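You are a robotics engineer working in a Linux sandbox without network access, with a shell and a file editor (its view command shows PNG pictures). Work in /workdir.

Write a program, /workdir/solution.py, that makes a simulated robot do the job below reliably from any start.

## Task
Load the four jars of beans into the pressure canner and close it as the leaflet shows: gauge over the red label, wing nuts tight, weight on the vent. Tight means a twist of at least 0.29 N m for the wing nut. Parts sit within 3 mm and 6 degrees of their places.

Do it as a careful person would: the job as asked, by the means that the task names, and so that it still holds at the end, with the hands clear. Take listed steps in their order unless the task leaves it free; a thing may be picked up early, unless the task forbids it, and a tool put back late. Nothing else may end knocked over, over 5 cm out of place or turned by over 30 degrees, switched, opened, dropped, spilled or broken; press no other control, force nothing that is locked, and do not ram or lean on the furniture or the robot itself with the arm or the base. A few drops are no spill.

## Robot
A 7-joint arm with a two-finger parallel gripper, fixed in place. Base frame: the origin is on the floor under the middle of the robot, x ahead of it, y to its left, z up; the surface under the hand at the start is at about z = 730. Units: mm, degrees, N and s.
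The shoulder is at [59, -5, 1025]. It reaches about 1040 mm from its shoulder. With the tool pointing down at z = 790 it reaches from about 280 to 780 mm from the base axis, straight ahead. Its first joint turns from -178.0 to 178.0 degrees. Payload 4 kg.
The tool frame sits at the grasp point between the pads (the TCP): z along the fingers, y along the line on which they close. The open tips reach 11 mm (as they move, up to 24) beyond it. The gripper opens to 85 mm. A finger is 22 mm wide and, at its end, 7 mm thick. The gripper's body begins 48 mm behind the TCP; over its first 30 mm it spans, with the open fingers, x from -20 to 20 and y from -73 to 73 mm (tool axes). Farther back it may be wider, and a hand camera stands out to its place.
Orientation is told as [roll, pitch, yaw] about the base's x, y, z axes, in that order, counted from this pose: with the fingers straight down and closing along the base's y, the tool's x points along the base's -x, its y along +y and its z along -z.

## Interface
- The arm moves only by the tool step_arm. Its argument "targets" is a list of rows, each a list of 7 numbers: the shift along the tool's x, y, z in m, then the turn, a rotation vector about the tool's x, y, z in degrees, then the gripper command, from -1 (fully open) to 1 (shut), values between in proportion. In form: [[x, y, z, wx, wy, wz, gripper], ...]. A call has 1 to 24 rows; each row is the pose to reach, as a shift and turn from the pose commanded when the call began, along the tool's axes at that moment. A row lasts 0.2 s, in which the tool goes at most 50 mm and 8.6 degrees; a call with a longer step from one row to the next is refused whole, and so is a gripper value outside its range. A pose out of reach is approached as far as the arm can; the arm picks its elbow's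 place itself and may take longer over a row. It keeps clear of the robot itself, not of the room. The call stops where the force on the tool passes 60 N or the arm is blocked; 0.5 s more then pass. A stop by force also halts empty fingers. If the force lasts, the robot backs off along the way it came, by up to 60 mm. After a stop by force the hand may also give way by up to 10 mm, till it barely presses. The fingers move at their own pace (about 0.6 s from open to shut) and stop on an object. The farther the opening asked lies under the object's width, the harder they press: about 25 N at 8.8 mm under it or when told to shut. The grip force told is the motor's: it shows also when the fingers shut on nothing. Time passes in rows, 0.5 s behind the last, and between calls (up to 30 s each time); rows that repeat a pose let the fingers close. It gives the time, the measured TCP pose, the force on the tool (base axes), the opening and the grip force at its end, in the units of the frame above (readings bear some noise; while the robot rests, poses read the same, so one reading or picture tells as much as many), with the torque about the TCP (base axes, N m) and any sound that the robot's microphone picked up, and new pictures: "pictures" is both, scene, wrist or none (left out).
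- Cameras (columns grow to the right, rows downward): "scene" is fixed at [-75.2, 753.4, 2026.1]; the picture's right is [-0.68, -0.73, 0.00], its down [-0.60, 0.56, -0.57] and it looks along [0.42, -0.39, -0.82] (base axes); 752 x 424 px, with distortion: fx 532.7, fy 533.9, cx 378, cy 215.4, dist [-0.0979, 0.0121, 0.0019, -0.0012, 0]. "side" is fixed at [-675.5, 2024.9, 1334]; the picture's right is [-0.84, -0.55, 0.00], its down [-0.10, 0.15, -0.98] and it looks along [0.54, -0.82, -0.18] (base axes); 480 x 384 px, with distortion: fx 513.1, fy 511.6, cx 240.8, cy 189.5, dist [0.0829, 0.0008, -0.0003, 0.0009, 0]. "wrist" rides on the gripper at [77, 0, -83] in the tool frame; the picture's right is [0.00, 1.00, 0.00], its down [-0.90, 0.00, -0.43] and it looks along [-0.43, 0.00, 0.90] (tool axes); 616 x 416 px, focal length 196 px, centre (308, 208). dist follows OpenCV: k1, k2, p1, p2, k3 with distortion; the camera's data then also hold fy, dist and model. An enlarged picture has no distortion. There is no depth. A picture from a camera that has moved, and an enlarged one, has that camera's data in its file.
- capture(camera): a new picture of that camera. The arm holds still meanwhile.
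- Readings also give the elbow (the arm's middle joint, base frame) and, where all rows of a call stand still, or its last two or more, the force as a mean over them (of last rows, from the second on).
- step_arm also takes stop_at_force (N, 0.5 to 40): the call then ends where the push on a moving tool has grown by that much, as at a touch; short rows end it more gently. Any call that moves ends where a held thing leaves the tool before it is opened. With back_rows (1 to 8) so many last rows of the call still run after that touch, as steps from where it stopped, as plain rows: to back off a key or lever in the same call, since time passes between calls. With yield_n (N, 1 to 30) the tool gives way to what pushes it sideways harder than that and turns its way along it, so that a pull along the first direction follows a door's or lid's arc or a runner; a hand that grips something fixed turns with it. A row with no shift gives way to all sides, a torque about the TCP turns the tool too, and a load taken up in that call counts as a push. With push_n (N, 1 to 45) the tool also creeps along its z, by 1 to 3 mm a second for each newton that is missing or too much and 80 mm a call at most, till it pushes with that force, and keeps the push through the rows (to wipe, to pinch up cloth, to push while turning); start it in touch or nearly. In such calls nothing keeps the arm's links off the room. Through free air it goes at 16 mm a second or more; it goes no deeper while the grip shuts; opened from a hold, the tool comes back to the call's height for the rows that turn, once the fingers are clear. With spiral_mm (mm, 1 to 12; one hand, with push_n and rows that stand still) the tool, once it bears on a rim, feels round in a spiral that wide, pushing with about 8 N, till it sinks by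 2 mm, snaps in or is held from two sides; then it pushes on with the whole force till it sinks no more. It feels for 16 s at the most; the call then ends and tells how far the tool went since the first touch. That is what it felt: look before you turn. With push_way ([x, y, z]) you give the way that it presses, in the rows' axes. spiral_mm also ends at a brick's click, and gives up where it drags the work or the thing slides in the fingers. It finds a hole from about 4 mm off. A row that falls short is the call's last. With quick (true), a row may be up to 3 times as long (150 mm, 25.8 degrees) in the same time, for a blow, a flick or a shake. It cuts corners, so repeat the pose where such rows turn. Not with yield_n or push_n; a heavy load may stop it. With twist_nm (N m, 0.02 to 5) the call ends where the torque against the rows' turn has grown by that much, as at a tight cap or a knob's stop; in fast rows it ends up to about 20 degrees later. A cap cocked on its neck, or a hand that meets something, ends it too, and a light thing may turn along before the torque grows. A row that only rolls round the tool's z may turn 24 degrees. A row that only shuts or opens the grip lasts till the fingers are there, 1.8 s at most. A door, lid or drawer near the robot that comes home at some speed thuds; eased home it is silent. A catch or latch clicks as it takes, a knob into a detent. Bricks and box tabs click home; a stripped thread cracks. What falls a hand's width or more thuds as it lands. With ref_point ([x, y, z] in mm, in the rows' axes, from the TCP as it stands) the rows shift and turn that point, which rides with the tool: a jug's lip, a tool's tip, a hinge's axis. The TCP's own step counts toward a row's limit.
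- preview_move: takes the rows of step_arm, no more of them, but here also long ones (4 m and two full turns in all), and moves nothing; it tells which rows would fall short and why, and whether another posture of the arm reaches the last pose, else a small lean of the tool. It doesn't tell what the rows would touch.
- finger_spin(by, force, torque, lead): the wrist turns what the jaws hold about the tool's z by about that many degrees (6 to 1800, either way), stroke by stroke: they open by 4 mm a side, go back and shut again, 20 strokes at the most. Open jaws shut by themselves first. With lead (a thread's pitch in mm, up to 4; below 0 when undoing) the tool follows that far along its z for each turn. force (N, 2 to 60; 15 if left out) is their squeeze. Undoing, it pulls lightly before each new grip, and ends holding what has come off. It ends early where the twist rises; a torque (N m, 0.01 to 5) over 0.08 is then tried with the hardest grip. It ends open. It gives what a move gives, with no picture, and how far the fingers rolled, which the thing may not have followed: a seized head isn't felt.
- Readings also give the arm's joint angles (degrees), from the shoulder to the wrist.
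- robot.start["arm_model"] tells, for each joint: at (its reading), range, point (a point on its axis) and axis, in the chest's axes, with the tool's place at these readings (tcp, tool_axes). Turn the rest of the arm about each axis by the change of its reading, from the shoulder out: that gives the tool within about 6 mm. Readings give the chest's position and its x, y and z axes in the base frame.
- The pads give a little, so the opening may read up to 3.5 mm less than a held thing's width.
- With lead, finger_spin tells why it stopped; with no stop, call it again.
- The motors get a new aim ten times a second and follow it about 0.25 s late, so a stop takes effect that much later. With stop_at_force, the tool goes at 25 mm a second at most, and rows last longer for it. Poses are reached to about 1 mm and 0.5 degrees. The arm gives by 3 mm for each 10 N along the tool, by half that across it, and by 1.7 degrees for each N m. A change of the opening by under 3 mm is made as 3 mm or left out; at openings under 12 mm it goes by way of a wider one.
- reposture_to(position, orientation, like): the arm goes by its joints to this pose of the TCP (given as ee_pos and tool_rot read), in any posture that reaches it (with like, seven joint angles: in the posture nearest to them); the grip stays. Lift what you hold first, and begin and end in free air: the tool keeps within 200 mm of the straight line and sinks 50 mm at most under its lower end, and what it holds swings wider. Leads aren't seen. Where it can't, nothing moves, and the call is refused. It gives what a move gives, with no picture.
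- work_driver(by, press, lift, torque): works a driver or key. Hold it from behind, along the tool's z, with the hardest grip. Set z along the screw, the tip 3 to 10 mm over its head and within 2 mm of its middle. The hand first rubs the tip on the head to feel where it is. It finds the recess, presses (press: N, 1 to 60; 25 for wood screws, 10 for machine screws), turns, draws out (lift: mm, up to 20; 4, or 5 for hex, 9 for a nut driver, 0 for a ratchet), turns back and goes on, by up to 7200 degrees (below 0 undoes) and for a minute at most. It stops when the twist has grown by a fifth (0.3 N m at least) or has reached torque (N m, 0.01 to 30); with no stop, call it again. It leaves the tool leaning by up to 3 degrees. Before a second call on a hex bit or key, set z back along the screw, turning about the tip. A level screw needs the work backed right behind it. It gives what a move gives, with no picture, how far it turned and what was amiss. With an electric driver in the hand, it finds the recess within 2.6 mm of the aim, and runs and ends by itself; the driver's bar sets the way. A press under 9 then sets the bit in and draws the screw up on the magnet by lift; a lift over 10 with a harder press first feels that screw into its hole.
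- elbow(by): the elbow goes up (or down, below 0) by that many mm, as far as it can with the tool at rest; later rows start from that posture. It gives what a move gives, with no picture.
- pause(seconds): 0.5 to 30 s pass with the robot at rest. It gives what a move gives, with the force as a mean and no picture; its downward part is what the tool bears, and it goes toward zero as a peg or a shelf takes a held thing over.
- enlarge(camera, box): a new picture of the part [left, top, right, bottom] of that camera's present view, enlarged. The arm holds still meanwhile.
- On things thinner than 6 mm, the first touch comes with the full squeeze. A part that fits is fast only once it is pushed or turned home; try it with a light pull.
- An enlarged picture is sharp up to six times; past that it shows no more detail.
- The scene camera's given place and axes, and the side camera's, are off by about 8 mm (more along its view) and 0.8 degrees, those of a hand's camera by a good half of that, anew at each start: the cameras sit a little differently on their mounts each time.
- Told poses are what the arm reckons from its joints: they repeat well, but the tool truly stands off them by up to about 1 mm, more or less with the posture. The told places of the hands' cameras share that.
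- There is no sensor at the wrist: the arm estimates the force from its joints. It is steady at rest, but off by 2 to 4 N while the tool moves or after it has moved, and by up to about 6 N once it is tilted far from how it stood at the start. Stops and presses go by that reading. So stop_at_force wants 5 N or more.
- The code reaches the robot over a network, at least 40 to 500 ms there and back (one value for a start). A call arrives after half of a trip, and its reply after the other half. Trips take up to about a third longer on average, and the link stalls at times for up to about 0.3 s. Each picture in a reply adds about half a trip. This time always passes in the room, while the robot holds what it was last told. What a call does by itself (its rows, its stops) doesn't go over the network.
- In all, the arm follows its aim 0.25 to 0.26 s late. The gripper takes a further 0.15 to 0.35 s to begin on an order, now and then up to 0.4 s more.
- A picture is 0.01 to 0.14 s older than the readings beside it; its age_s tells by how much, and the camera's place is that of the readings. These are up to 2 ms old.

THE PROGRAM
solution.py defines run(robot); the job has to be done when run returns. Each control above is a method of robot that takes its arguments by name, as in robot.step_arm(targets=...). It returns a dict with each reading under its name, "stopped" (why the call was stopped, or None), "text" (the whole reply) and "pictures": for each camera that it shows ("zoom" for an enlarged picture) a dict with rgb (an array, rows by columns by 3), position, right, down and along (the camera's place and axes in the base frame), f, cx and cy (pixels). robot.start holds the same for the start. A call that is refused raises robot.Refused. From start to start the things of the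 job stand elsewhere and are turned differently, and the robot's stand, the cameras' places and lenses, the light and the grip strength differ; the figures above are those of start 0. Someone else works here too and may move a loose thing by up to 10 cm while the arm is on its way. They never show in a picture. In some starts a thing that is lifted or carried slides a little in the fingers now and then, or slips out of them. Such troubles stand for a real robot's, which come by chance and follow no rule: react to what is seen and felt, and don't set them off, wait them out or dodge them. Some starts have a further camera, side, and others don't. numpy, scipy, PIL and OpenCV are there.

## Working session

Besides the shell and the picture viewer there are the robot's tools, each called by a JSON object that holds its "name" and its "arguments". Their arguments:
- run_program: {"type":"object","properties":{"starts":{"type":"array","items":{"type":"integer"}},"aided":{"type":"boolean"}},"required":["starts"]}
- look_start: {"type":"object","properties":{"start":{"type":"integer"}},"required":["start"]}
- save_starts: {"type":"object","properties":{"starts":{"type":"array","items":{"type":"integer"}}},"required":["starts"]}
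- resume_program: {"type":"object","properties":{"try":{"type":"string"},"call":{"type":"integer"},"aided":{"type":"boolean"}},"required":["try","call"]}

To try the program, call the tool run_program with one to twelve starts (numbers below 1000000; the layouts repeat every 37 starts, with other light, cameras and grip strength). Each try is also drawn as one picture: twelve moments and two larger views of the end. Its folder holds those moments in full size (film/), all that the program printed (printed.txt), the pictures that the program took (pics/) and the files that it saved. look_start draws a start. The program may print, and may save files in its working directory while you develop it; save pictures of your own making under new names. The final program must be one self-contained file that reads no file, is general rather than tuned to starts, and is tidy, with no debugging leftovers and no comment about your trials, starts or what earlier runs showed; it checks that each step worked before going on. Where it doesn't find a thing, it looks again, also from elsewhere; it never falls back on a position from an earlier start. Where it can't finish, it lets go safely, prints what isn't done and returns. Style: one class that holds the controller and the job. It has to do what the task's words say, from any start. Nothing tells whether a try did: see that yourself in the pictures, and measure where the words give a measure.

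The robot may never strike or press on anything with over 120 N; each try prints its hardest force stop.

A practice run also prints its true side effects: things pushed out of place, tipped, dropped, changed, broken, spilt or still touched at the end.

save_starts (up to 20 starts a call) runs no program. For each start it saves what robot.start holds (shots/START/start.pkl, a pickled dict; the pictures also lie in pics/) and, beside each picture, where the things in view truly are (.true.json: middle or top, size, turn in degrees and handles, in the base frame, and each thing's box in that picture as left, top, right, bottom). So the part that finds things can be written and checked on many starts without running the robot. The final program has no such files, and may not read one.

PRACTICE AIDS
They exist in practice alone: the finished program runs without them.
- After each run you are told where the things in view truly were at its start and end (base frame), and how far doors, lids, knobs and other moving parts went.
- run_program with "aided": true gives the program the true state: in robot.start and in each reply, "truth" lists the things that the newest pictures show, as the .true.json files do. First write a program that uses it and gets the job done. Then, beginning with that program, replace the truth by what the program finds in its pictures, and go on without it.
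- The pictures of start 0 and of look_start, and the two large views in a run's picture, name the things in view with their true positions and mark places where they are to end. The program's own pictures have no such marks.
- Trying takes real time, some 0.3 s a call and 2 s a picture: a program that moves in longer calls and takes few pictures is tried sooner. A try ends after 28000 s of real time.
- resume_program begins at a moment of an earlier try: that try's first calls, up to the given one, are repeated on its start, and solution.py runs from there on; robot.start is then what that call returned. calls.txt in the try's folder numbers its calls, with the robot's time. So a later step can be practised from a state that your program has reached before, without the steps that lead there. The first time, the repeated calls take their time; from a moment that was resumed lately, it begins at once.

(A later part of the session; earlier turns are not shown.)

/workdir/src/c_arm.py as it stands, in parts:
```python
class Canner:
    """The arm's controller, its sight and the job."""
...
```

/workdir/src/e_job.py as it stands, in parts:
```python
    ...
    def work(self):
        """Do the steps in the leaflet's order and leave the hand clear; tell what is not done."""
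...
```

```bash
cd /workdir; head -c 29000 src/e_job.py
```

```text
    # ------------------------------------------------------- finding things

    def loose(self, kind):
        return [thing for thing in self.things if thing.kind == kind and not thing.seated]

    def seated(self, kind):
        return [thing for thing in self.things if thing.kind == kind and thing.seated]

    def missing(self, kind):
        return MODELS[kind].count - sum(thing.kind == kind for thing in self.things)

    def close_up(self, kind, frame, margin=0.):
        return self.snap(apply(frame, MODELS[kind].middle * UP), MODELS[kind].extent + margin)

    def confirm(self, kind, frame, span=12., depth=0.):
        """The pose at which an enlarged picture shows a thing near this pose, or None."""
        view = self.close_up(kind, frame, span / 2)
        found = self.sightings(kind, view, frame, span, 2, depth)
        return found[0][1] if found and found[0][0] > SURE else None

    def outlooks(self, around=None):
        """Hand poses from which to search the table: first around a place, then all over."""
        if around is not None:
            for side in (0, 100, -100):
                yield self.viewpoint(np.r_[around[:2, 3], self.table], 450, side, 10)
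        for radius, azimuths in ((520, (40, 10, 70, -20, 100, -50)), (380, (-35, -5, 25, 55, 85)),
                                 (680, (85, 55, 25, -5, -35))):
            for azimuth in azimuths:
                point = np.r_[self.shoulder[:2], self.table] + radius * toward(azimuth)
                yield self.viewpoint(point, 470, 0, 0)

    def find_pot(self):
        """Find the pot, and from pictures all around it the camera's true seat on the hand."""
        for index, hand in enumerate(self.outlooks()):
            (self.travel if index else self.straighten)(hand)
            view = self.snap()
            found = self.sightings("pot", view, pose([*view.camera[:2, 3], self.table]), 480, 1, 14)
            if found and found[0][0] > SURE and self.calibrate(pose([*found[0][1][:2, 3], self.table])):
                return
        raise RuntimeError("the pot was not found")

    def calibrate(self, pot):
        views, places = [], []
        for side, slant, distance in ((-140, 35, 330), (-60, 15, 310), (0, 25, 290), (60, 35, 310), (140, 20, 330)):
            self.travel(self.viewpoint(apply(pot, MODELS["pot"].middle * UP), distance, side, slant, 10))
            view = self.close_up("pot", pot, 10)
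            for support, place in self.sightings("pot", view, pot, 50, 1, 21)[:1]:
                if support > SURE:
                    views.append(view)
                    places.append(place[:3, 3] - self.table * UP)
        if len(views) < 4:
            return False
        terms = np.vstack([np.hstack([-view.camera[:3, :3], np.eye(3)[:, :2]]) for view in views])
        answer = np.linalg.lstsq(terms, np.concatenate(places), rcond=None)[0]
        self.mount_error = pose(answer[:3]) @ self.mount_error
        pot = self.best_turn("pot", views[0], pose([*answer[3:], self.table]))
        rim = apply(pot, MODELS["pot"].face)
        self.white = np.median(np.vstack([self.tints(view, rim) for view in views]), 0)

        def evidence(turn):
            label = apply(turn, LABEL)
            facing = [view for view in views if (view.camera[:3, 3] - label[0]) @ turn[:3, 0] < -20]
            red = max([self.share(view, label, (.6, -.3), (2.5, .4)) for view in facing], default=0)
            return red + sum(self.support("pot", view, turn) for view in views)

        pot = max((pot @ pose(yaw=yaw) for yaw in STUDS), key=evidence)
        pot = self.fit("pot", views, pot, (30, 30, .5, 0, 0, 10), mount_slack=(5, 5, 5, .5, .5, .5))
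        if min(self.support("pot", view, pot) for view in views) < SURE:
            self.mount_error, self.white = EYE, np.zeros(2)
            return False
        self.table = pot[2, 3]
        fan = np.vstack([radius * toward(np.arange(-90., 91, 6)) for radius in (150, 180, 210)])
        self.wood = np.median(np.vstack([
            self.tints(view, apply(pose(pot[:3, 3], bearing(view.camera[:3, 3] - pot[:3, 3])), fan))
            for view in views]), 0)
        self.things.append(SimpleNamespace(kind="pot", frame=pot, seated=True))
        return True

    def scan(self, span=480.):
        """Bring the list of loose things up to date with what the camera shows from here."""
        view = self.snap()
        under = pose([*view.camera[:2, 3], self.table])
        for kind in PARTS:
            shape = MODELS[kind]
            if len(self.seated(kind)) == shape.count:
                continue
            seen = [frame for support, frame in self.sightings(kind, view, under, span, 2 * shape.count + 2)
                    if support > .3 and self.looks_right(kind, view, frame)]
            unseen = [thing for thing in self.loose(kind) if all(apart(thing.frame, frame) > 6 for frame in seen)]
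            for frame in seen:
                if any(apart(thing.frame, frame) <= 6 for thing in self.loose(kind)):
                    continue
                frame = self.confirm(kind, frame)
                if frame is None or apart(frame, self.seated("pot")[0].frame) < 120:
                    continue
                near = [thing for thing in self.loose(kind) if apart(thing.frame, frame) < shape.circles[0][0] * 1.8]
                if not near and not self.missing(kind):
                    near = [thing for thing in unseen if apart(thing.frame, frame) < 130]
                if near:
                    min(near, key=lambda thing: apart(thing.frame, frame)).frame = frame
                elif self.missing(kind):
                    self.things.append(SimpleNamespace(kind=kind, frame=frame, seated=False))

    def survey(self, kinds):
        """Search the table until all things of these kinds are known."""
        for hand in self.outlooks(self.last_lost):
            if not any(map(self.missing, kinds)):
                return
            self.travel(hand)
            self.scan()
        lacking = [kind for kind in kinds if self.missing(kind)]
        if lacking:
            raise RuntimeError("not found: " + ", ".join(lacking))

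    def forget(self, thing):
        self.things = [other for other in self.things if other is not thing]
        self.last_lost = thing.frame

    def canner(self):
        """The part of the canner by which its place is told: the lid once that is on, else the pot."""
        return (self.seated("lid") + self.seated("pot"))[0]

    def watch_canner(self):
        """Make sure of the canner's place; tell whether it could be seen from here."""
        base = self.canner()
        view = self.close_up(base.kind, base.frame)
        frame = self.fit(base.kind, [view], base.frame, (1, 1, 0, 0, 0, .4), spread=2.5)
        if self.support(base.kind, view, frame) < SURE:
            return False
        self.shift_canner(frame)
        return True

    def shift_canner(self, frame):
        shift = frame @ np.linalg.inv(self.canner().frame)
        for thing in self.things:
            if thing.seated:
                thing.frame = shift @ thing.frame

    def find_canner(self):
        """Look for the canner from beside it, where a held thing does not hide it."""
        base = self.canner()
        radius = self.radius(base.frame)
        aside = np.degrees(np.arccos(np.clip((radius ** 2 + 470 ** 2 - 350 ** 2) / (2 * radius * 470), -1, 1)))
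        aside *= 1 if self.azimuth(self.hand) > self.azimuth(base.frame) else -1
        for turn in (aside, -aside, .7 * aside, -.7 * aside):
            point = np.r_[self.shoulder[:2], self.table + 390] + 470 * toward(self.azimuth(base.frame) + turn)
            self.travel(pose(point, bearing(base.frame[:3, 3] - point) + 80 * np.sign(turn)))
            for support, frame in self.sightings(base.kind, self.snap(), base.frame, 200, 2)[:1]:
                frame = self.confirm(base.kind, frame) if support > .35 else None
                if frame is not None:
                    yaw = wrap(gap(base.frame, frame)[1][2], 120)
                    print("canner", gap(base.frame, frame)[0], round(yaw, 1)) #dev
                    if apart(base.frame, frame) > 5 or abs(yaw) > 2.5:
                        self.shift_canner(pose(frame[:3, 3], split(base.frame)[1] + yaw))
                    return
        raise RuntimeError("the canner is no longer to be seen")

    # --------------------------------------------------------------- taking

    def crowding(self, points, mine, middle):
        """The cost of how near these points, which lie around a pose, come to other things."""
        return squeeze(min([np.inf, *(
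            clearance(MODELS[thing.kind].solids, apply(np.linalg.inv(thing.frame), points), True).min()
            for thing in self.things
            if thing is not mine and apart(thing.frame, middle) < MODELS[thing.kind].extent + 170)]))

    def strain(self, hand, opening, rise, mine):
        """How ill a hand pose suits the arm and the things around, also on the way up from it."""
        reach, bend, twist = self.posture(np.array([hand, raised(hand, rise)]))
        side = wrap(split(hand)[1] - self.azimuth(hand))
        return (3 * max(0, reach[0] - 720) + .3 * max(0, reach[1] - 715) + .3 * max(0, 290 - reach[0])
                + .5 * max(0, 18 - bend.min()) + 3 * max(0, max(abs(side), *abs(twist)) - 140)
                + max(0, abs(wrap(twist - side)).max() - 35) + abs(side) / 60
                + self.crowding(apply(hand, np.vstack(hand_blocks(opening))), mine, hand))

    def plan(self, kind, seat=None):
        """The loose thing of a kind that is easiest to take and to seat, the grasp and its width."""
        shape = MODELS[kind]
        rolls = sorted(range(-30, 31, 3), key=abs) if kind == "lid" else (0,)
        least, best = np.inf, None

        @functools.cache
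        def seating(yaw, pitch, width):
            return 0 if seat is None else self.best_seat(seat, kind, self.grasp_at(shape, yaw, pitch), width)[0]

        for pitch, roll, hold, thing in itertools.product(
                sorted(range(-48, 49, 4), key=abs), rolls, shape.holds, self.loose(kind)):
            cost = (pitch / 8) ** 2 + abs(roll) * 1.5 + hold.cost
            if cost < least:
                cost += seating(hold.yaw % shape.seat_turns, pitch, hold.width)
            if cost < least:
                grasp = self.grasp_at(shape, hold.yaw, pitch, roll)
                cost += self.strain(thing.frame @ grasp, hold.width + GAPE, 20, thing)
                points = apply(grasp, np.vstack(hand_blocks(hold.width + GAPE)))
                cost += squeeze(np.min(clearance(shape.fittings, points)) + 6)
                cost += .05 * max(0, self.moment(thing.frame @ grasp, shape.mass) - MAX_MOMENT)
            if cost < least:
                least, best = cost, (thing, grasp, hold.width)
        print("plan", kind, round(least, 1), round(split(best[1])[1]), split(best[1])[2], best[0].frame[:3, 3]) #dev
        return best

    def best_seat(self, seat, kind, grasp, width):
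        """Of the turns at which a thing fits its seat, the cost of the easiest and that turned seat."""
        seats = [seat @ pose(yaw=turn) for turn in range(0, 360, MODELS[kind].seat_turns)]
        costs = [self.strain(self.canner().frame @ turned @ grasp, width + 8, 40, self.held) for turned in seats]
        return min(costs), seats[np.argmin(costs)]

    @staticmethod
    def grasp_at(shape, yaw, pitch, roll=0):
        return pose(shape.grip[0] * UP, yaw) @ pose(lean=(roll, pitch, 0)) @ pose(shape.grip[1] * UP)

    @staticmethod
    def drawn_back(hand, height):
        """The hand pose higher up, in the plane between the pads."""
        return pose(height * (UP - hand[2, 1] * hand[:3, 1])) @ hand

    def measure(self, kind, frame, spread=3.):
        """The pose of a thing that stands within a few mm of this one, or None if no picture shows it."""
        view = self.close_up(kind, frame)
        found = self.fit(kind, [view], frame, (30, 30, 0, 0, 0, 10 * bool(MODELS[kind].turns)), spread=spread)
        print("  measure", kind, round(self.support(kind, view, found), 2), *gap(frame, found), self.versus(kind, found)) #dev
        return found if self.support(kind, view, found) > SURE else None

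    def grip(self, thing, grasp, width):
        """Shut the fingers on a thing, unless it or its neighbours have moved; tell whether it is held."""
        self.set_opening(width + GAPE)
        height = max(55., self.table + 160 - (thing.frame @ grasp)[2, 3])
        self.travel(self.drawn_back(thing.frame @ grasp, height))
        before = [other.frame for other in self.things]
        self.scan(220.)
        frame = self.confirm(thing.kind, thing.frame)
        if frame is None:
            print("LOST", thing.kind) #dev
            self.forget(thing)
            return False
        thing.frame = frame
        if len(before) != len(self.things) or not all(
                alike(old, other.frame, 8, 15) for old, other in zip(before, self.things)):
            return False
        self.go(self.drawn_back(frame @ grasp, height))
        if self.descend(frame @ grasp) and self.measure(thing.kind, frame) is not None:
            if abs(self.set_opening(0) - width) < 4:
                frame = self.measure(thing.kind, frame)
                thing.home = thing.frame if frame is None else frame
                self.hold(thing, thing.home)
                return True
            print("width", self.reading["width"]) #dev
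            self.set_opening(width + GAPE)
        print("MISSED", thing.kind, gap(thing.frame @ grasp, self.hand)[0]) #dev
        self.go(self.drawn_back(self.hand, height), 15)
        return False

    def hold(self, thing, frame):
        """Note that a thing at this pose is between the shut fingers."""
        thing.frame, thing.width = frame, self.reading["width"]
        self.held, self.grasp = thing, np.linalg.inv(frame) @ self.hand

    def let_go(self):
        """Open the fingers and take the hand up from the thing."""
        thing, self.held = self.held, None
        self.set_opening(thing.width + (7 if thing.kind == "jar" else 12))
        self.go(self.drawn_back(self.hand, 60), 12)

    def way_in(self, thing):
        """The best shift over the table that brings a thing nearer to the robot and past the others."""
        shape = MODELS[thing.kind]
        least, best = np.inf, None
        for turn in range(0, 150, 10):
            step = 10 * toward(self.azimuth(thing.frame) + 110 + turn)
            worst = 0
            for count in range(25):
                frame = pose(count * step) @ thing.frame
                worst = max(worst, count and self.crowding(apply(frame, shape.edges[:, :3]), thing, frame))
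                cost = worst + max(0, self.radius(frame) - shape.farthest + 40) + .5 * count
                if cost < least:
                    least, best = cost, count * step
        return best

    def draw_near(self, kind):
        """Slide a thing that stands too far out for the arm to lift toward the robot; tell whether it tried."""
        far = [thing for thing in self.loose(kind) if self.radius(thing.frame) > MODELS[kind].farthest]
        if not far or np.linalg.norm(self.way_in(far[0])) < 15:
            return False
        if self.grip(*self.plan(kind)):
            print("DRAW", self.way_in(self.held), self.radius(self.held.frame)) #dev
            self.move(pose(self.way_in(self.held)) @ self.hand, 10, stop_at_force=20)
            print("DRAWN", self.radius(self.held.frame), self.reading["ft_force"], self.reading["stopped"]) #dev
            self.let_go()
        return True

    def fetch(self, kind, seat):
        """Take up a loose thing of this kind, in a grasp that suits the seat."""
        shape = MODELS[kind]
        aimed = not shape.wide
        for attempt in range(10):
            self.survey([kind])
            if attempt < 6 and self.draw_near(kind):
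                continue
            thing, grasp, width = self.plan(kind, seat)
            if not aimed:
                self.aim(kind, self.best_seat(seat, kind, grasp, width)[1], grasp)
                aimed = True
            if self.grip(thing, grasp, width):
                self.square_up()
                self.go(raised(self.hand, 40), 6)
                return
        raise RuntimeError("the " + kind + " could not be taken")

    def square_up(self):
        """Allow for the pads bringing the held thing upright between them."""
        frame = np.linalg.inv(self.grasp)
        middle = apply(frame, MODELS[self.held.kind].grip[0] * UP)
        roll = np.degrees(np.arctan2(frame[1, 2], frame[2, 2]))
        self.grasp = np.linalg.inv(pose(middle, lean=(roll, 0, 0)) @ pose(-middle) @ frame)

    def watch_held(self):
        """Measure anew how the held thing sits in the hand, if the picture shows that it has slid."""
        kind, shape = self.held.kind, MODELS[self.held.kind]
        view = self.close_up(kind, self.held.frame)
        before, pads = view.hand @ np.linalg.inv(self.grasp), view.hand @ pose(-shape.grip[1] * UP)
        slack = (3, 1, 3, 1.5, 4, 4 * bool(shape.turns))
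        after = self.fit(kind, [view], before, slack, pads)
        support = self.support(kind, view, after)
        for drop in (4, 8, 12, 16):
            lower = self.fit(kind, [view], raised(before, -drop), slack, pads)
            if self.support(kind, view, lower) > support + .05:
                after = self.fit(kind, [view], lower, slack, pads)
                support = self.support(kind, view, after)
        points = self.facing(kind, view, before)[:, :3]
        shifts = self.project(view, apply(after, points)) - self.project(view, apply(before, points))
        slide = np.sqrt((shifts ** 2).sum(1).mean()) / self.scale(view, kind, before)
        print("held", kind, round(support, 2), "slide", round(slide, 2), *gap(pads, after @ np.linalg.inv(before) @ pads), self.versus(kind, after if support > SURE and slide > .35 else before)) #dev
        if support > SURE and slide > .35:
            self.held.frame, self.grasp = after, np.linalg.inv(after) @ view.hand

    def put_back(self):
        """Stand the held thing where it was taken; one that has left the fingers is to be searched for."""
        thing = self.held
        with contextlib.suppress(RuntimeError):
            if self.holding():
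                self.watch_held()
                self.travel(raised(thing.home @ self.grasp, 30))
                self.descend(raised(thing.home @ self.grasp, -15), stride=4.)
                thing.frame = pose([*thing.frame[:2, 3], self.table], split(thing.frame)[1])
                self.let_go()
        if self.held and not self.holding():
            self.held = None
            self.forget(thing)
            self.go(raised(self.hand, 60), 12)

    # -------------------------------------------------------------- placing

    def hover(self, kind, seat):
        """How far over its seat a thing is held while the canner is looked at."""
        return max(MODELS[kind].guide + 23, self.table + 180 - (self.canner().frame @ seat)[2, 3])

    def aim(self, kind, seat, grasp):
        """Bring the hand over a seat, and measure the canner's place from there."""
        for _ in range(3):
            self.travel(raised(self.canner().frame @ seat @ grasp, self.hover(kind, seat)))
            if self.watch_canner():
                return
            print("canner not seen") #dev
            self.find_canner()
        raise RuntimeError("the canner could not be measured")

    def aim_at_post(self, seat):
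        """The seat, corrected by a look at its stud or vent while the held thing is drawn back from it."""
        shape = MODELS[self.held.kind]

        def stand_back(height):
            hand = raised(self.canner().frame @ seat @ self.grasp, height)
            return pose(-35 * toward(split(hand)[1])) @ hand

        def post():
            return self.canner().frame @ pose(seat[:3, 3] * [1, 1, 0])

        for _ in range(3):
            self.travel(stand_back(70))
            self.watch_held()
            if shape.post == "stud":
                ear = self.confirm("ear", post())
                if ear is not None:
                    print("ear", gap(post(), ear)[0]) #dev
                    self.shift_canner(pose(ear[:3, 3] - post()[:3, 3]) @ self.canner().frame)
                    break
            elif self.watch_canner():
                break
            print("post not seen") #dev
            self.find_canner()
        else:
            raise RuntimeError("the " + shape.post + " was not to be seen")
        self.go(stand_back(shape.guide + 12), 15)
        view = self.close_up(shape.post, post())
        frame = self.fit("ear", [view], post(), (2, 2, 0, 0, 0, 0), spread=2.) if shape.post == "stud" else post()
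        frame = self.fit(shape.post, [view], frame, (.6, .6, 0, 0, 0, 0), spread=1.)
        print("post", round(self.support(shape.post, view, frame), 2), gap(post(), frame)[0]) #dev
        return pose(gap(post(), frame)[0]) @ seat

    def seat_held(self, seat):
        """Lower the held thing onto its seat, a pose relative to the canner, and give its pose there."""
        thing, shape = self.held, MODELS[self.held.kind]
        self.watch_held()
        seat = target = self.best_seat(seat, thing.kind, self.grasp, thing.width)[1]
        entry, hover = shape.guide + 8, self.hover(thing.kind, seat)

        def over(height):
            shift = apply(pose(yaw=split(self.hand)[1]), [*offset, height])
            return pose(shift) @ self.canner().frame @ target @ self.grasp

        for attempt, offset in enumerate(SEARCH):
            if attempt % 5 == 0 and shape.post:
                target = self.aim_at_post(seat)
            elif attempt % 5 == 0:
                if shape.wide:
                    self.find_canner()
                    self.travel(over(hover))
                else:
                    self.aim(thing.kind, seat, self.grasp)
                self.watch_held()
                self.go(over(hover), 10)
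                self.descend(over(entry))
            self.go(over(entry), 8)
            self.watch_held()
            self.go(over(entry - 4), 2)
            self.descend(over(-3), stride=2.5 if shape.guide < 40 else 8.)
            self.watch_held()
            left = gap(self.canner().frame @ target, thing.frame)[0][2]
            print("seat", thing.kind, attempt, *gap(self.canner().frame @ target, thing.frame), self.reading["ft_force"]) #dev
            if left < 1.8:
                return self.canner().frame @ target
            self.go(raised(self.hand, entry - left), 4)
        raise RuntimeError("the " + thing.kind + " would not go onto its seat")

    def place(self, seat):
        """Seat the held thing, let go of it and see that it stands right; set it right if it is a little off."""
        thing, shape = self.held, MODELS[self.held.kind]
        wanted = self.seat_held(seat)
        yaw = split(thing.frame)[1]
        if shape.seat_turns > 15:
            yaw -= wrap(yaw - split(wanted)[1], shape.seat_turns)
        wanted = pose(wanted[:3, 3], yaw)
        for correction in range(3):
            hand = self.hand
            self.let_go()
            thing.frame = self.measure(thing.kind, wanted, spread=4.)
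            if thing.frame is None:
                thing.frame = wanted
                self.forget(thing)
                raise RuntimeError("the " + thing.kind + " was not seen on its seat")
            print("placed", thing.kind, *gap(wanted, thing.frame)) #dev
            if not shape.play or alike(wanted, thing.frame, 1.6, 2.5) or correction == 2 or not self.descend(hand):
                break
            self.set_opening(0)
            self.hold(thing, thing.frame)
            self.go(raised(wanted @ self.grasp, 4), 2)
            self.descend(raised(wanted @ self.grasp, -2), stride=2.5)
        thing.seated = True
        return thing

    def bring(self, kind, seat):
        """Bring a thing of this kind to its seat and leave it there, beginning anew after a mishap."""
        for mishaps in itertools.count(1):
            try:
                self.fetch(kind, seat)
                return self.place(seat)
            except RuntimeError as mishap:
                print("MISHAP", mishap, self.hand[:3, 3], self.reading["stopped"]) #dev
                self.put_back()
                if mishaps == 4 or self.held:
                    raise mishap

    # ------------------------------------------------------------ wing nuts

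    def twist_felt(self):
        """The torque with which the work resists a tightening turn of the hand."""
        return float(np.array(self.reading["ft_torque"]) @ self.hand[:3, 2])

    def roll(self, angle, **guard):
        """Turn the hand about its own axis; below zero tightens."""
        count = int(np.ceil(abs(angle) / 7.5))
        return self.follow([self.hand @ pose(yaw=angle * (index + 1) / count) for index in range(count)], **guard)

    def fork(self, nut, side, lifted=False):
        """The hand pose astride a nut, or lifted off it, facing side degrees from straight outward.

        The more the hand has to lean, the deeper it goes, so that its higher finger still meets a wing.
        """
        length, azimuth = finger_tip(FORK_OPENING), self.azimuth(nut.frame)
        middle = apply(nut.frame, 11.5 * UP)
        lean = split(self.within_reach(pose(middle + (length + 28) * UP, azimuth), middle + 24 * UP))[2]
        slant = np.radians(np.linalg.norm(lean))
        tips = max(nut.frame[2, 3] + 9.5 - 18 * np.sin(slant),
                   self.canner().frame[2, 3] + BOSS_TOP + max(4, 24 * np.sin(slant) - 4))
        back = length + (tips - middle[2]) / np.cos(slant) + lifted * (24 + 20 * slant)
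        return pose(middle, azimuth + side, lean) @ pose(back * UP)

    def wing_side(self, nut, near=50.):
        """The side that the fork has to face to pass a nut's wings."""
        return wrap(split(nut.frame)[1] - self.azimuth(nut.frame) - near, 180) + near

    def watch_nut(self, nut):
        """Measure how a nut stands on its stud; tell whether it was where it was thought to be."""
        view = self.close_up("nut", nut.frame)
        frame = self.fit("nut", [view], self.best_turn("nut", view, nut.frame), (.6, .6, .3, 0, 0, 15), spread=3.)
        print("stroke", 0, round(self.support("nut", view, frame), 2), *gap(nut.frame, frame), round(gap(self.canner().frame, frame)[0][2], 1), np.linalg.norm(split(self.hand)[2]).round(1), self.versus("nut", frame)) #dev
        if self.support("nut", view, frame) > SURE:
            nut.frame = frame
            return True
        frame = self.confirm("nut", nut.frame, 50)
        print("NUT", None if frame is None else gap(nut.frame, frame)) #dev
        if frame is None:
            self.find_canner()
        else:
            self.shift_canner(pose(frame[:3, 3] - nut.frame[:3, 3]) @ self.canner().frame)
            nut.frame = frame
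        return False

    def stroke(self, nut, side, idle):
        """Turn the fork from this side to the end of its stroke; tell whether the nut came tight on the way."""
        while True:
            left = FORK_END + 120 - side - wrap(split(self.hand)[1] - self.azimuth(nut.frame) - side + 120)
            if left > -1 or self.roll(left, twist_nm=.45):
                return False
            felt = []
            while len(felt) < 6 or max(felt[-2:]) > .25 and len(felt) < 20:
                self.roll(-2.5)
                felt.append(self.twist_felt() - idle)
                if felt[-1] > .7 or sum(twist > .55 for twist in felt) > 1:
                    print("tight", np.array(felt).round(2), round(idle, 2), self.reading["ft_force"]) #dev
                    return True
            print("false stop", np.array(felt).round(2), self.reading["ft_force"]) #dev

    def tighten(self, nut):
        """Run a wing nut down and tighten it, with the half open fingers astride its wings as a fork."""
        self.set_opening(FORK_OPENING)
        idle, approach = [], self.travel
        for _ in range(24):
            side = self.wing_side(nut)
            approach(self.fork(nut, side, lifted=True))
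            approach = self.go
            idle.append(self.twist_felt())
            if not self.watch_nut(nut):
                approach = self.travel
                continue
            side = self.wing_side(nut, side)
            self.go(self.fork(nut, side, lifted=True))
            self.descend(self.fork(nut, side), stride=4.)
            if not alike(self.hand, self.fork(nut, side), 4, 5):
                print("fork stopped", gap(self.fork(nut, side), self.hand)) #dev
                self.go(self.fork(nut, side, lifted=True), 8)
                continue
            idle.append(self.twist_felt())
            tight = self.stroke(nut, side, np.median(idle))
            end = wrap(split(self.hand)[1] - self.azimuth(nut.frame) - side + 120) + side - 120
    
```

```bash
cd /workdir; tail -c +29001 src/e_job.py; cat src/dev_run.py
```

```text
        seat = self.canner().frame[2, 3] + BOSS_TOP
            height = max(seat, nut.frame[2, 3] - max(0, side - end - FORK_LAG) / 360 * PITCH)
            nut.frame = pose([*nut.frame[:2, 3], height], self.azimuth(nut.frame) + min(side, end + FORK_LAG))
            if tight:
                self.go(self.fork(nut, end + 20), 8)
            self.go(self.fork(nut, end + 20, lifted=True), 8)
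            if tight and height < seat + 4:
                return
        raise RuntimeError("a wing nut did not come tight")

    # -------------------------------------------------------------- the job

    def find_things(self):
        self.find_pot()
        self.survey(PARTS)

    def load_rack(self):
        self.bring("rack", pose(6 * UP, 45.))

    def load_jars(self):
        """Stand the jars in the rack's rings, the farthest first."""
        place, yaw, _ = split(np.linalg.inv(self.canner().frame) @ self.seated("rack")[0].frame)
        rack = pose([*place[:2] / 2, 14], 45 + wrap(yaw - 45, 90) / 2)
        rings = [rack @ pose(60 * toward(at), at) for at in (0., 90., 180., 270.)]
        for ring_seat in sorted(rings, key=lambda seat: -self.radius(self.canner().frame @ seat)):
            self.bring("jar", ring_seat)

    def put_lid_on(self):
        self.bring("lid", pose(138 * UP))

    def fasten_nuts(self):
        for at in STUDS:
            self.tighten(self.bring("nut", pose(STUD_CIRCLE * toward(at) + 23 * UP)))

    def put_weight_on(self):
        self.bring("weight", pose([VENT, 0, 35]))

    def work(self):
        """Do the steps in the leaflet's order and leave the hand clear; tell what is not done."""
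        steps = [("finding the parts", self.find_things), ("rack in the pot", self.load_rack),
                 ("jars in the rack", self.load_jars), ("lid on, gauge over the label", self.put_lid_on),
                 ("wing nuts tight", self.fasten_nuts), ("weight on the vent", self.put_weight_on)]
        try:
            while steps:
                steps[0][1]()
                del steps[0]
        except (RuntimeError, self.robot.Refused) as trouble:
            print("Not done: " + "; ".join(name for name, _ in steps) + ". Cause: " + str(trouble))
        with contextlib.suppress(RuntimeError, self.robot.Refused):
            self.put_back()
            if not self.held:
                self.go(raised(self.hand, max(0., self.headroom() + 40 - self.hand[2, 3])), 15)
        return not steps #dev

import json, traceback
np.set_printoptions(precision=1, suppress=True, linewidth=200)
KIND = {'canner pot': 'pot', 'canner lid': 'lid', 'jar rack': 'rack', 'bean jar': 'jar', 'wing nut': 'nut', 'vent weight': 'weight'}
MID = dict(pot=(17, 83.5), lid=(16.5, 38), rack=(0, 62), jar=(0, 52), nut=(0, 12), weight=(0, 20))
class Spy:
    def __init__(self, robot): self._r = robot; self.truth = []; self.n = 0; self.pics = 0
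    def __getattr__(self, name):
        a = getattr(self._r, name)
        if name in ('start', 'Refused'): return a
        def f(*p, **k):
            self.n += 1
            r = a(*p, **k)
            if name in ('capture', 'enlarge'): self.pics += 1; self.truth = [t for t in r.get('truth', []) if t['name'] in KIND]
            return r
        return f
class Dev(Canner):
    log = []
    def versus(self, kind, frame):
        p = apply(frame, [MID[kind][0], 0, MID[kind][1]])
        T = [t for t in self.robot.truth if KIND[t['name']] == kind]
        if not T: return ''
        t = min(T, key=lambda t: np.linalg.norm(t['centre'] - p))
        return 'true%s tilt %s/%.0f' % (t['centre'] - p, t['tilt'], np.linalg.norm(split(frame)[2]))
    def make_view(self, picture, opening):
        import sys
        f = sys._getframe(); names = []
        while f and len(names) < 7:
            names.append(f.f_code.co_name); f = f.f_back
        self.log.append(dict(tag=' '.join(n for n in names if n not in ('make_view', 'snap', 'work', 'run', '<module>')), opening=opening, truth=self.robot.truth, clock=self.reading['clock'], call=self.robot.n, pic=self.robot.pics,
                             mount_error=self.mount_error.tolist(), white=self.white.tolist(), wood=self.wood.tolist(), table=self.table, mount=self.mount.tolist(), offsets=np.array(self.offsets[-9:]).tolist(),
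                             things=[dict(kind=t.kind, frame=t.frame.tolist(), seated=t.seated, held=t is self.held) for t in self.things]))
        return super().make_view(picture, opening)
    def note(self, reply):
        ok = super().note(reply)
        if reply['stopped'] and 'force on the tool changed' not in reply['stopped'] and 'torque grew' not in reply['stopped']: print('  STOP', reply['clock'], reply['stopped'])
        for l in reply['text'].split('\n'):
            if 'sound' in l or 'heard' in l: print('  SOUND', reply['clock'], l)
        return ok
def run(robot):
    import builtins
    lines = []
    globals()['print'] = lambda *a: lines.append('%4d %s' % (c.robot.n, ' '.join(map(str, a))))
    c = Dev.__new__(Dev); c.log = []; c.__init__(Spy(robot))
    try: end = 'DONE' if c.work() else 'FAILED ' + lines[-1]
    except RuntimeError as e: end = 'FAILED %s' % e
    except Exception: end = traceback.format_exc()
    if c.log: c.log[-1]['total'] = c.robot.pics
    json.dump(c.log, open('log.json', 'w'))
    open('dev.txt', 'w').write('\n'.join(lines + [end, '']))
    builtins.print(end, c.reading['clock'])
```

```bash
cd /workdir; cat > src/final.py <<'EOF'


def run(robot):
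    Canner(robot).work()
EOF
cat > mkfinal.sh <<'EOF'
cd /workdir; cat src/a_head.py src/b_models.py src/b2_things.py src/c_arm.py src/d_sight.py src/e_job.py src/final.py | grep -v '#dev$' > solution.py; python3 -c "import solution" && wc -l solution.py; grep -n "print" solution.py
EOF
sh mkfinal.sh; cat mkres.py; cat tmp/h.py; cat tmp/e8.py; ls runs | tail -30
```

```text
1318 solution.py
1310:            print("Not done: " + "; ".join(name for name, _ in steps) + ". Cause: " + str(trouble))
"usage: mkres.py run call body.py -> solution.py that resumes with the state logged at/before that call"
import sys, json, glob, subprocess, pickle
run, call, body = sys.argv[1], int(sys.argv[2]), sys.argv[3]
d = sorted(glob.glob('/workdir/runs/%s*' % run), key=len)[0]
log = json.load(open(d + '/log.json'))
l = dict([l for l in log if l['call'] <= call][-1]); l['truth'] = []
w = json.load(open(d + '/pics/000_wrist.json'))
s = pickle.load(open('/workdir/shots/0/start.pkl', 'rb'))
dev = open('/workdir/src/dev_run.py').read()
dev = dev.replace("c = Dev.__new__(Dev); c.log = []; c.__init__(Spy(robot))", "c = resumed(robot)").replace("c.work()", "experiment(c)")
dev += '''
STATE = json.loads(%r)
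def resumed(robot):
    c = Dev.__new__(Dev); c.log = []; c.robot = Spy(robot); c.reading = {}; c.held = None; c.grasp = EYE; c.offsets = STATE.get("offsets", [[.65,.6,-.7]])
    c.note(robot.start); S = STATE
    robot.start.setdefault('pictures', {})
    robot.start['pictures']['wrist'] = dict(rgb=np.zeros((416, 616, 3)), f=%r, cx=%r, cy=%r)
    c.shoulder = np.array([60., 0, 1025]); c.table = S['table']
    for k in ('mount', 'mount_error', 'white', 'wood'): setattr(c, k, np.array(S[k]))
    if 'offsets' not in S:
        m = c.mount.copy(); c.mount[:3,3] = CAMERA_PLACE
    c.things = [SimpleNamespace(kind=t['kind'], frame=np.array(t['frame']), seated=t['seated'], seeming=EYE, width=c.reading['width']) for t in S['things']]
    c.opening = c.reading['width']
    for t, a in zip(c.things, S['things']):
        if a['held']: c.held = t; c.grasp = np.linalg.inv(t.frame) @ c.hand; c.opening = 0
    return c
''' % (json.dumps(l), w['f'], w['cx'], w['cy'])
open('/workdir/src/dev_tmp.py', 'w').write(dev + open(body).read())
subprocess.run(['sh', '/workdir/mk.sh', 'dev_tmp'])
"offline harness"
import sys, json, glob, pickle, os, numpy as np, cv2
sys.path.insert(0,'/workdir')
from mont import mont
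SRC=''.join(open('/workdir/src/'+f).read() for f in ('a_head.py','b_models.py','b2_things.py','c_arm.py','d_sight.py','e_job.py') if os.path.exists('/workdir/src/'+f))
exec(SRC)
np.set_printoptions(precision=2, suppress=True, linewidth=200)
KIND = {'canner pot': 'pot', 'canner lid': 'lid', 'jar rack': 'rack', 'bean jar': 'jar', 'wing nut': 'nut', 'vent weight': 'weight'}
def true_pose(t):
    k = KIND[t['name']]; c = np.array([*t['centre'][:2], t['foot_top_z'][0]]); y = t['yaw']
    if k == 'pot': y += 90; c -= 17 * toward(y)
    if k == 'lid': y += 90; c -= 16.5 * toward(y)
    if k == 'rack': y += 45
    return k, pose(c, y)
def pic(f):
    d=json.load(open(f.replace('.png','.json'))); d['rgb']=cv2.imread(f)[...,::-1].copy(); return d
class Rob: pass
def load(run,only=None,OFF=0):
    s=int(run.rstrip('/').split('start')[-1]); r=Rob()
    r.start=pickle.load(open(f'/workdir/shots/{s%37}/start.pkl','rb'))
    c=Canner(r); log=json.load(open(run+'/log.json')); c.mount=np.array(log[0].get('mount',c.mount))
    files=[f for f in sorted(glob.glob(run+'/pics/*.png'),key=lambda f:int(os.path.basename(f).split('_')[0])) if not os.path.basename(f).startswith('000')]
    V=[];T=[]
    if 'pic' in log[0]: files=[files[len(files)-log[-1]['total']+l['pic']-1] for l in log]
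    elif 'call' in log[0]:
        calls=[l.split() for l in open(run+'/calls.txt') if l[0].isdigit()]
        P=[int(w[0]) for w in calls if w[-1] in ('capture','enlarge')]
        off=OFF
        P=P[len(P)-len(files):]
        byn=dict(zip(P,files)); files=[byn[l['call']+off] for l in log]
    for f,l in zip(files,log):
        if only and not only(l): continue
        v=c.make_view(pic(f),l['opening']); v.tag=l['tag']; v.file=f; v.truth=[true_pose(t) for t in l['truth'] if t['name'] in KIND]; v.log=l; V.append(v)
        for k,P in v.truth:
            if not any(k==kk and apart(P,Q)<3 for kk,Q in T): T.append((k,P))
    return c,V,T
RUNS=sorted(glob.glob('/workdir/runs/01[45]_start*'))
def draw(c,v,pts,im=None,col=(0,255,0),k=2):
    im=cv2.resize(v.rgb[...,::-1],None,fx=k,fy=k,interpolation=cv2.INTER_CUBIC) if im is None else im
    for u in (c.project(v,pts)+.5)*k-.5:
        if abs(u).max()<5000: cv2.circle(im,tuple(int(round(a)) for a in u),1,col,-1)
    return im
def ortho(c,v,frame,z,half,res):
    t=np.arange(-half,half,res)+res/2; X,Y=np.meshgrid(t,-t)
    uv=c.project(v,apply(frame,np.stack([X,Y,z+0*X],-1))).astype(np.float32)
    return cv2.remap(v.rgb[...,::-1],uv[...,0],uv[...,1],cv2.INTER_CUBIC)
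def at(c,v):
    l=v.log; c.mount_error=np.array(l['mount_error']); c.white=np.array(l['white']); c.wood=np.array(l['wood']); c.table=l['table']
    c.things=[SimpleNamespace(kind=t['kind'],frame=np.array(t['frame']),seated=t['seated']) for t in l['things']]
    c.held=next((a for a,t in zip(c.things,l['things']) if t['held']),None)
def overlay(c,v,k=1.5):
    at(c,v); im=cv2.resize(v.rgb[...,::-1],None,fx=k,fy=k,interpolation=cv2.INTER_CUBIC)
    for t in c.things: draw(c,v,apply(t.frame,c.visible(t.kind,v,t.frame)[:,:3]),im,k=k,col=(0,255,0) if t is not c.held else (255,0,255))
    return im
def lastrun(s,n=None): return sorted(glob.glob('/workdir/runs/%s_start%d'%('*' if n is None else '%03d'%n,s)))[-1]
def experiment(c):
    lid = c.held; lid.width = 19.6
    def rep(tag):
        c.robot.capture(camera='wrist'); t = [t for t in c.robot.truth if t['name'] == 'canner lid'][0]
        print(tag, c.reading['clock'], c.hand[:3,3], round(split(c.hand)[1]), c.reading['ft_force'], c.reading['ft_torque'], c.reading['finger_force'], c.reading['width'], t['centre'], t['tilt'], c.reading['joint angles'])
    follow = c.follow
    def pieces(path, **g):
        for i in range(0, len(path), 6):
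            ok = follow(path[i:i+6], **g); rep('')
        return ok
    c.follow = pieces
    rep('start')
    c.travel(raised(c.canner().frame @ pose(138 * UP) @ c.grasp, 46))
    c.travel(raised(c.hand, 60))
027_start11
027_start2
027_start3
027_start4
027_start6
027_start7
027_start8
027_start9
028_start6
029_start1
030_start1
031_start1
032_start1
033_start1
033_start10
033_start2
033_start6
033_start8
033_start9
034_start12
034_start13
034_start14
034_start15
034_start16
034_start17
034_start18
034_start19
034_start44
034_start47
035_start44
```

{"name": "run_program", "arguments": {"starts": [37]}}

```text
start 37: the program ran to its end; ended at 1828 s after 865 calls; force stops 0; side effects: none; picture: runs/036_start37/film.png
truly, at the start (base frame, mm): canner pot middle [577.0, 65.0, 813.0], turned -90.0 degrees; jar rack middle [585.0, 339.0, 792.0], turned -86.0 degrees; bean jar middle [437.0, 503.0, 782.0], turned 96.0 degrees; bean jar middle [399.0, 99.0, 782.0], turned -88.0 degrees; bean jar middle [387.0, 329.0, 782.0], turned 128.0 degrees; bean jar middle [388.0, 215.0, 782.0], turned 66.0 degrees; canner lid middle [616.0, -239.0, 768.0], turned -101.0 degrees; vent weight middle [375.0, -274.0, 750.0], turned -52.0 degrees; wing nut middle [414.0, -49.0, 742.0], turned 86.0 degrees; wing nut middle [353.0, -100.0, 742.0], turned -166.0 degrees; wing nut middle [421.0, -160.0, 742.0], turned 42.0 degrees
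truly, at the end (base frame, mm): canner pot middle [577.0, 65.0, 813.0], turned -90.0 degrees; jar rack middle [560.0, 66.0, 798.0], turned -90.0 degrees; bean jar middle [604.0, 107.0, 796.0], turned 84.0 degrees; bean jar middle [518.0, 24.0, 796.0], turned -50.0 degrees; bean jar middle [517.0, 108.0, 796.0], turned 54.0 degrees; bean jar middle [602.0, 23.0, 796.0], turned -15.0 degrees; canner lid middle [576.0, 65.0, 906.0], turned -91.0 degrees; vent weight middle [375.0, -274.0, 750.0], turned -52.0 degrees; wing nut middle [415.0, -44.0, 741.0], turned 87.0 degrees; wing nut middle [692.0, 64.0, 895.0], turned 162.0 degrees; wing nut middle [493.0, 180.0, 895.0], turned 10.0 degrees
Not done: wing nuts tight; weight on the vent. Cause: not found: nut
```

View /workdir/runs/036_start37/film.png

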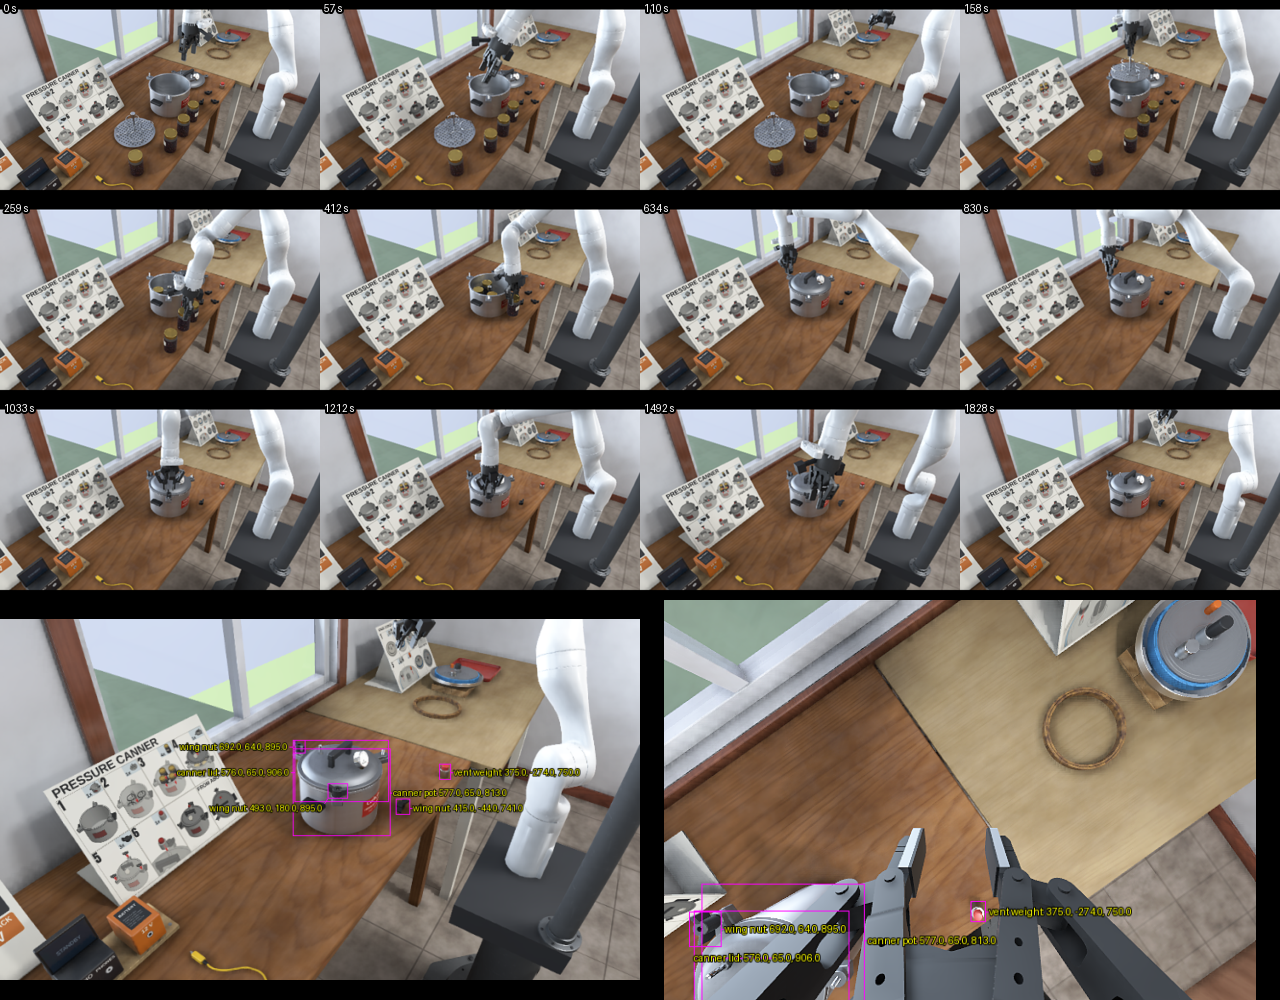

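```bash
cd /workdir; ls runs/036_start37 runs/036_start37/pics | head -20; ls runs/036_start37/pics | wc -l; sed -n 640,870p runs/036_start37/calls.txt | awk '{printf "%s;", $0} END {print ""}' | cut -c1-6000
```

```text
runs/036_start37:
calls.txt
film
film.png
pics
printed.txt
solution.py

runs/036_start37/pics:
000_scene.json
000_scene.png
000_side.json
000_side.png
000_wrist.json
000_wrist.png
003_wrist.json
003_wrist.png
007_zoom.json
007_zoom.png
010_zoom.json
610
640 1359.5 s step_arm;641 1360.6 s step_arm;642 1360.9 s capture;643 1361.8 s enlarge;644 1363.3 s step_arm;645 1368.5 s step_arm;646 1369.8 s step_arm;647 1370.1 s capture;648 1372.0 s step_arm;649 1377.2 s step_arm;650 1382.5 s step_arm;651 1383.5 s step_arm;652 1384.7 s step_arm;653 1385.0 s capture;654 1387.0 s step_arm;655 1392.2 s step_arm;656 1395.2 s step_arm;657 1395.5 s capture;658 1399.1 s step_arm;659 1399.4 s capture;660 1400.2 s enlarge;661 1406.8 s step_arm;662 1410.8 s step_arm;663 1413.2 s step_arm;664 1414.8 s step_arm;665 1415.1 s capture;666 1416.0 s enlarge;667 1417.8 s step_arm;668 1419.9 s step_arm;669 1423.5 s step_arm;670 1426.1 s step_arm;671 1426.4 s capture;672 1429.7 s step_arm;673 1434.9 s step_arm;674 1436.9 s step_arm;675 1437.2 s capture;676 1438.1 s enlarge;677 1440.5 s step_arm;678 1445.7 s step_arm;679 1450.9 s step_arm;680 1451.9 s step_arm;681 1454.6 s step_arm;682 1454.9 s capture;683 1455.8 s enlarge;684 1456.3 s enlarge;685 1459.5 s step_arm;686 1464.7 s step_arm;687 1467.1 s step_arm;688 1467.5 s capture;689 1468.3 s enlarge;690 1471.5 s step_arm;691 1471.9 s capture;692 1472.7 s enlarge;693 1477.7 s step_arm;694 1478.1 s capture;695 1484.1 s step_arm;696 1486.1 s step_arm;697 1486.4 s capture;698 1492.4 s step_arm;699 1497.9 s step_arm;700 1498.2 s capture;701 1504.8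 s step_arm;702 1510.8 s step_arm;703 1512.0 s step_arm;704 1512.3 s capture;705 1515.2 s step_arm;706 1515.6 s capture;707 1516.4 s enlarge;708 1517.2 s enlarge;709 1519.6 s step_arm;710 1519.9 s capture;711 1520.7 s enlarge;712 1521.2 s enlarge;713 1523.9 s step_arm;714 1524.2 s capture;715 1525.0 s enlarge;716 1525.5 s enlarge;717 1528.1 s step_arm;718 1528.5 s capture;719 1531.3 s step_arm;720 1531.7 s capture;721 1535.4 s step_arm;722 1535.7 s capture;723 1539.6 s step_arm;724 1539.9 s capture;725 1544.2 s step_arm;726 1544.5 s capture;727 1545.3 s enlarge;728 1549.1 s step_arm;729 1549.4 s capture;730 1550.3 s enlarge;731 1550.8 s enlarge;732 1554.7 s step_arm;733 1555.1 s capture;734 1557.6 s step_arm;735 1561.0 s step_arm;736 1563.4 s step_arm;737 1563.7 s capture;738 1566.9 s step_arm;739 1572.1 s step_arm;740 1574.8 s step_arm;741 1575.1 s capture;742 1575.9 s enlarge;743 1576.5 s enlarge;744 1577.0 s enlarge;745 1580.2 s step_arm;746 1585.4 s step_arm;747 1590.6 s step_arm;748 1591.6 s step_arm;749 1593.5 s step_arm;750 1593.8 s capture;751 1594.7 s enlarge;752 1595.3 s enlarge;753 1597.7 s step_arm;754 1602.9 s step_arm;755 1605.4 s step_arm;756 1605.7 s capture;757 1609.4 s step_arm;758 1609.7 s capture;759 1610.6 s enlarge;760 1615.7 s step_arm;761 1616.0 s capture;762 1622.0 s step_arm;763 1624.0 s step_arm;764 1624.3 s capture;765 1630.3 s step_arm;766 1634.1 s step_arm;767 1634.4 s capture;768 1640.5 s step_arm;769 1645.7 s step_arm;770 1647.1 s step_arm;771 1647.5 s capture;772 1650.4 s step_arm;773 1650.7 s capture;774 1651.5 s enlarge;775 1652.3 s enlarge;776 1654.8 s step_arm;777 1655.1 s capture;778 1655.9 s enlarge;779 1658.6 s step_arm;780 1658.9 s capture;781 1659.8 s enlarge;782 1660.3 s enlarge;783 1663.0 s step_arm;784 1663.3 s capture;785 1666.2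 s step_arm;786 1666.5 s capture;787 1670.3 s step_arm;788 1670.6 s capture;789 1674.5 s step_arm;790 1674.8 s capture;791 1675.7 s enlarge;792 1679.5 s step_arm;793 1679.8 s capture;794 1680.6 s enlarge;795 1684.4 s step_arm;796 1684.7 s capture;797 1685.6 s enlarge;798 1689.3 s step_arm;799 1689.6 s capture;800 1690.7 s enlarge;801 1692.7 s step_arm;802 1696.1 s step_arm;803 1698.7 s step_arm;804 1699.0 s capture;805 1702.2 s step_arm;806 1707.5 s step_arm;807 1709.4 s step_arm;808 1709.7 s capture;809 1710.5 s enlarge;810 1713.0 s step_arm;811 1718.2 s step_arm;812 1723.4 s step_arm;813 1724.5 s step_arm;814 1726.4 s step_arm;815 1726.7 s capture;816 1727.5 s enlarge;817 1729.8 s step_arm;818 1735.2 s step_arm;819 1737.7 s step_arm;820 1738.0 s capture;821 1738.8 s enlarge;822 1742.1 s step_arm;823 1742.4 s capture;824 1743.2 s enlarge;825 1748.3 s step_arm;826 1748.6 s capture;827 1754.5 s step_arm;828 1756.5 s step_arm;829 1756.8 s capture;830 1762.9 s step_arm;831 1766.7 s step_arm;832 1767.0 s capture;833 1773.7 s step_arm;834 1779.6 s step_arm;835 1780.8 s step_arm;836 1781.2 s capture;837 1784.5 s step_arm;838 1784.8 s capture;839 1785.7 s enlarge;840 1786.5 s enlarge;841 1787.0 s enlarge;842 1789.4 s step_arm;843 1789.7 s capture;844 1790.6 s enlarge;845 1791.1 s enlarge;846 1793.8 s step_arm;847 1794.1 s capture;848 1795.0 s enlarge;849 1795.5 s enlarge;850 1798.2 s step_arm;851 1798.5 s capture;852 1801.4 s step_arm;853 1801.7 s capture;854 1805.7 s step_arm;855 1806.0 s capture;856 1810.9 s step_arm;857 1811.2 s capture;858 1815.3 s step_arm;859 1815.6 s capture;860 1819.7 s step_arm;861 1820.0 s capture;862 1820.9 s enlarge;863 1825.6 s step_arm;864 1825.9 s capture;865 1827.7 s step_arm;
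```

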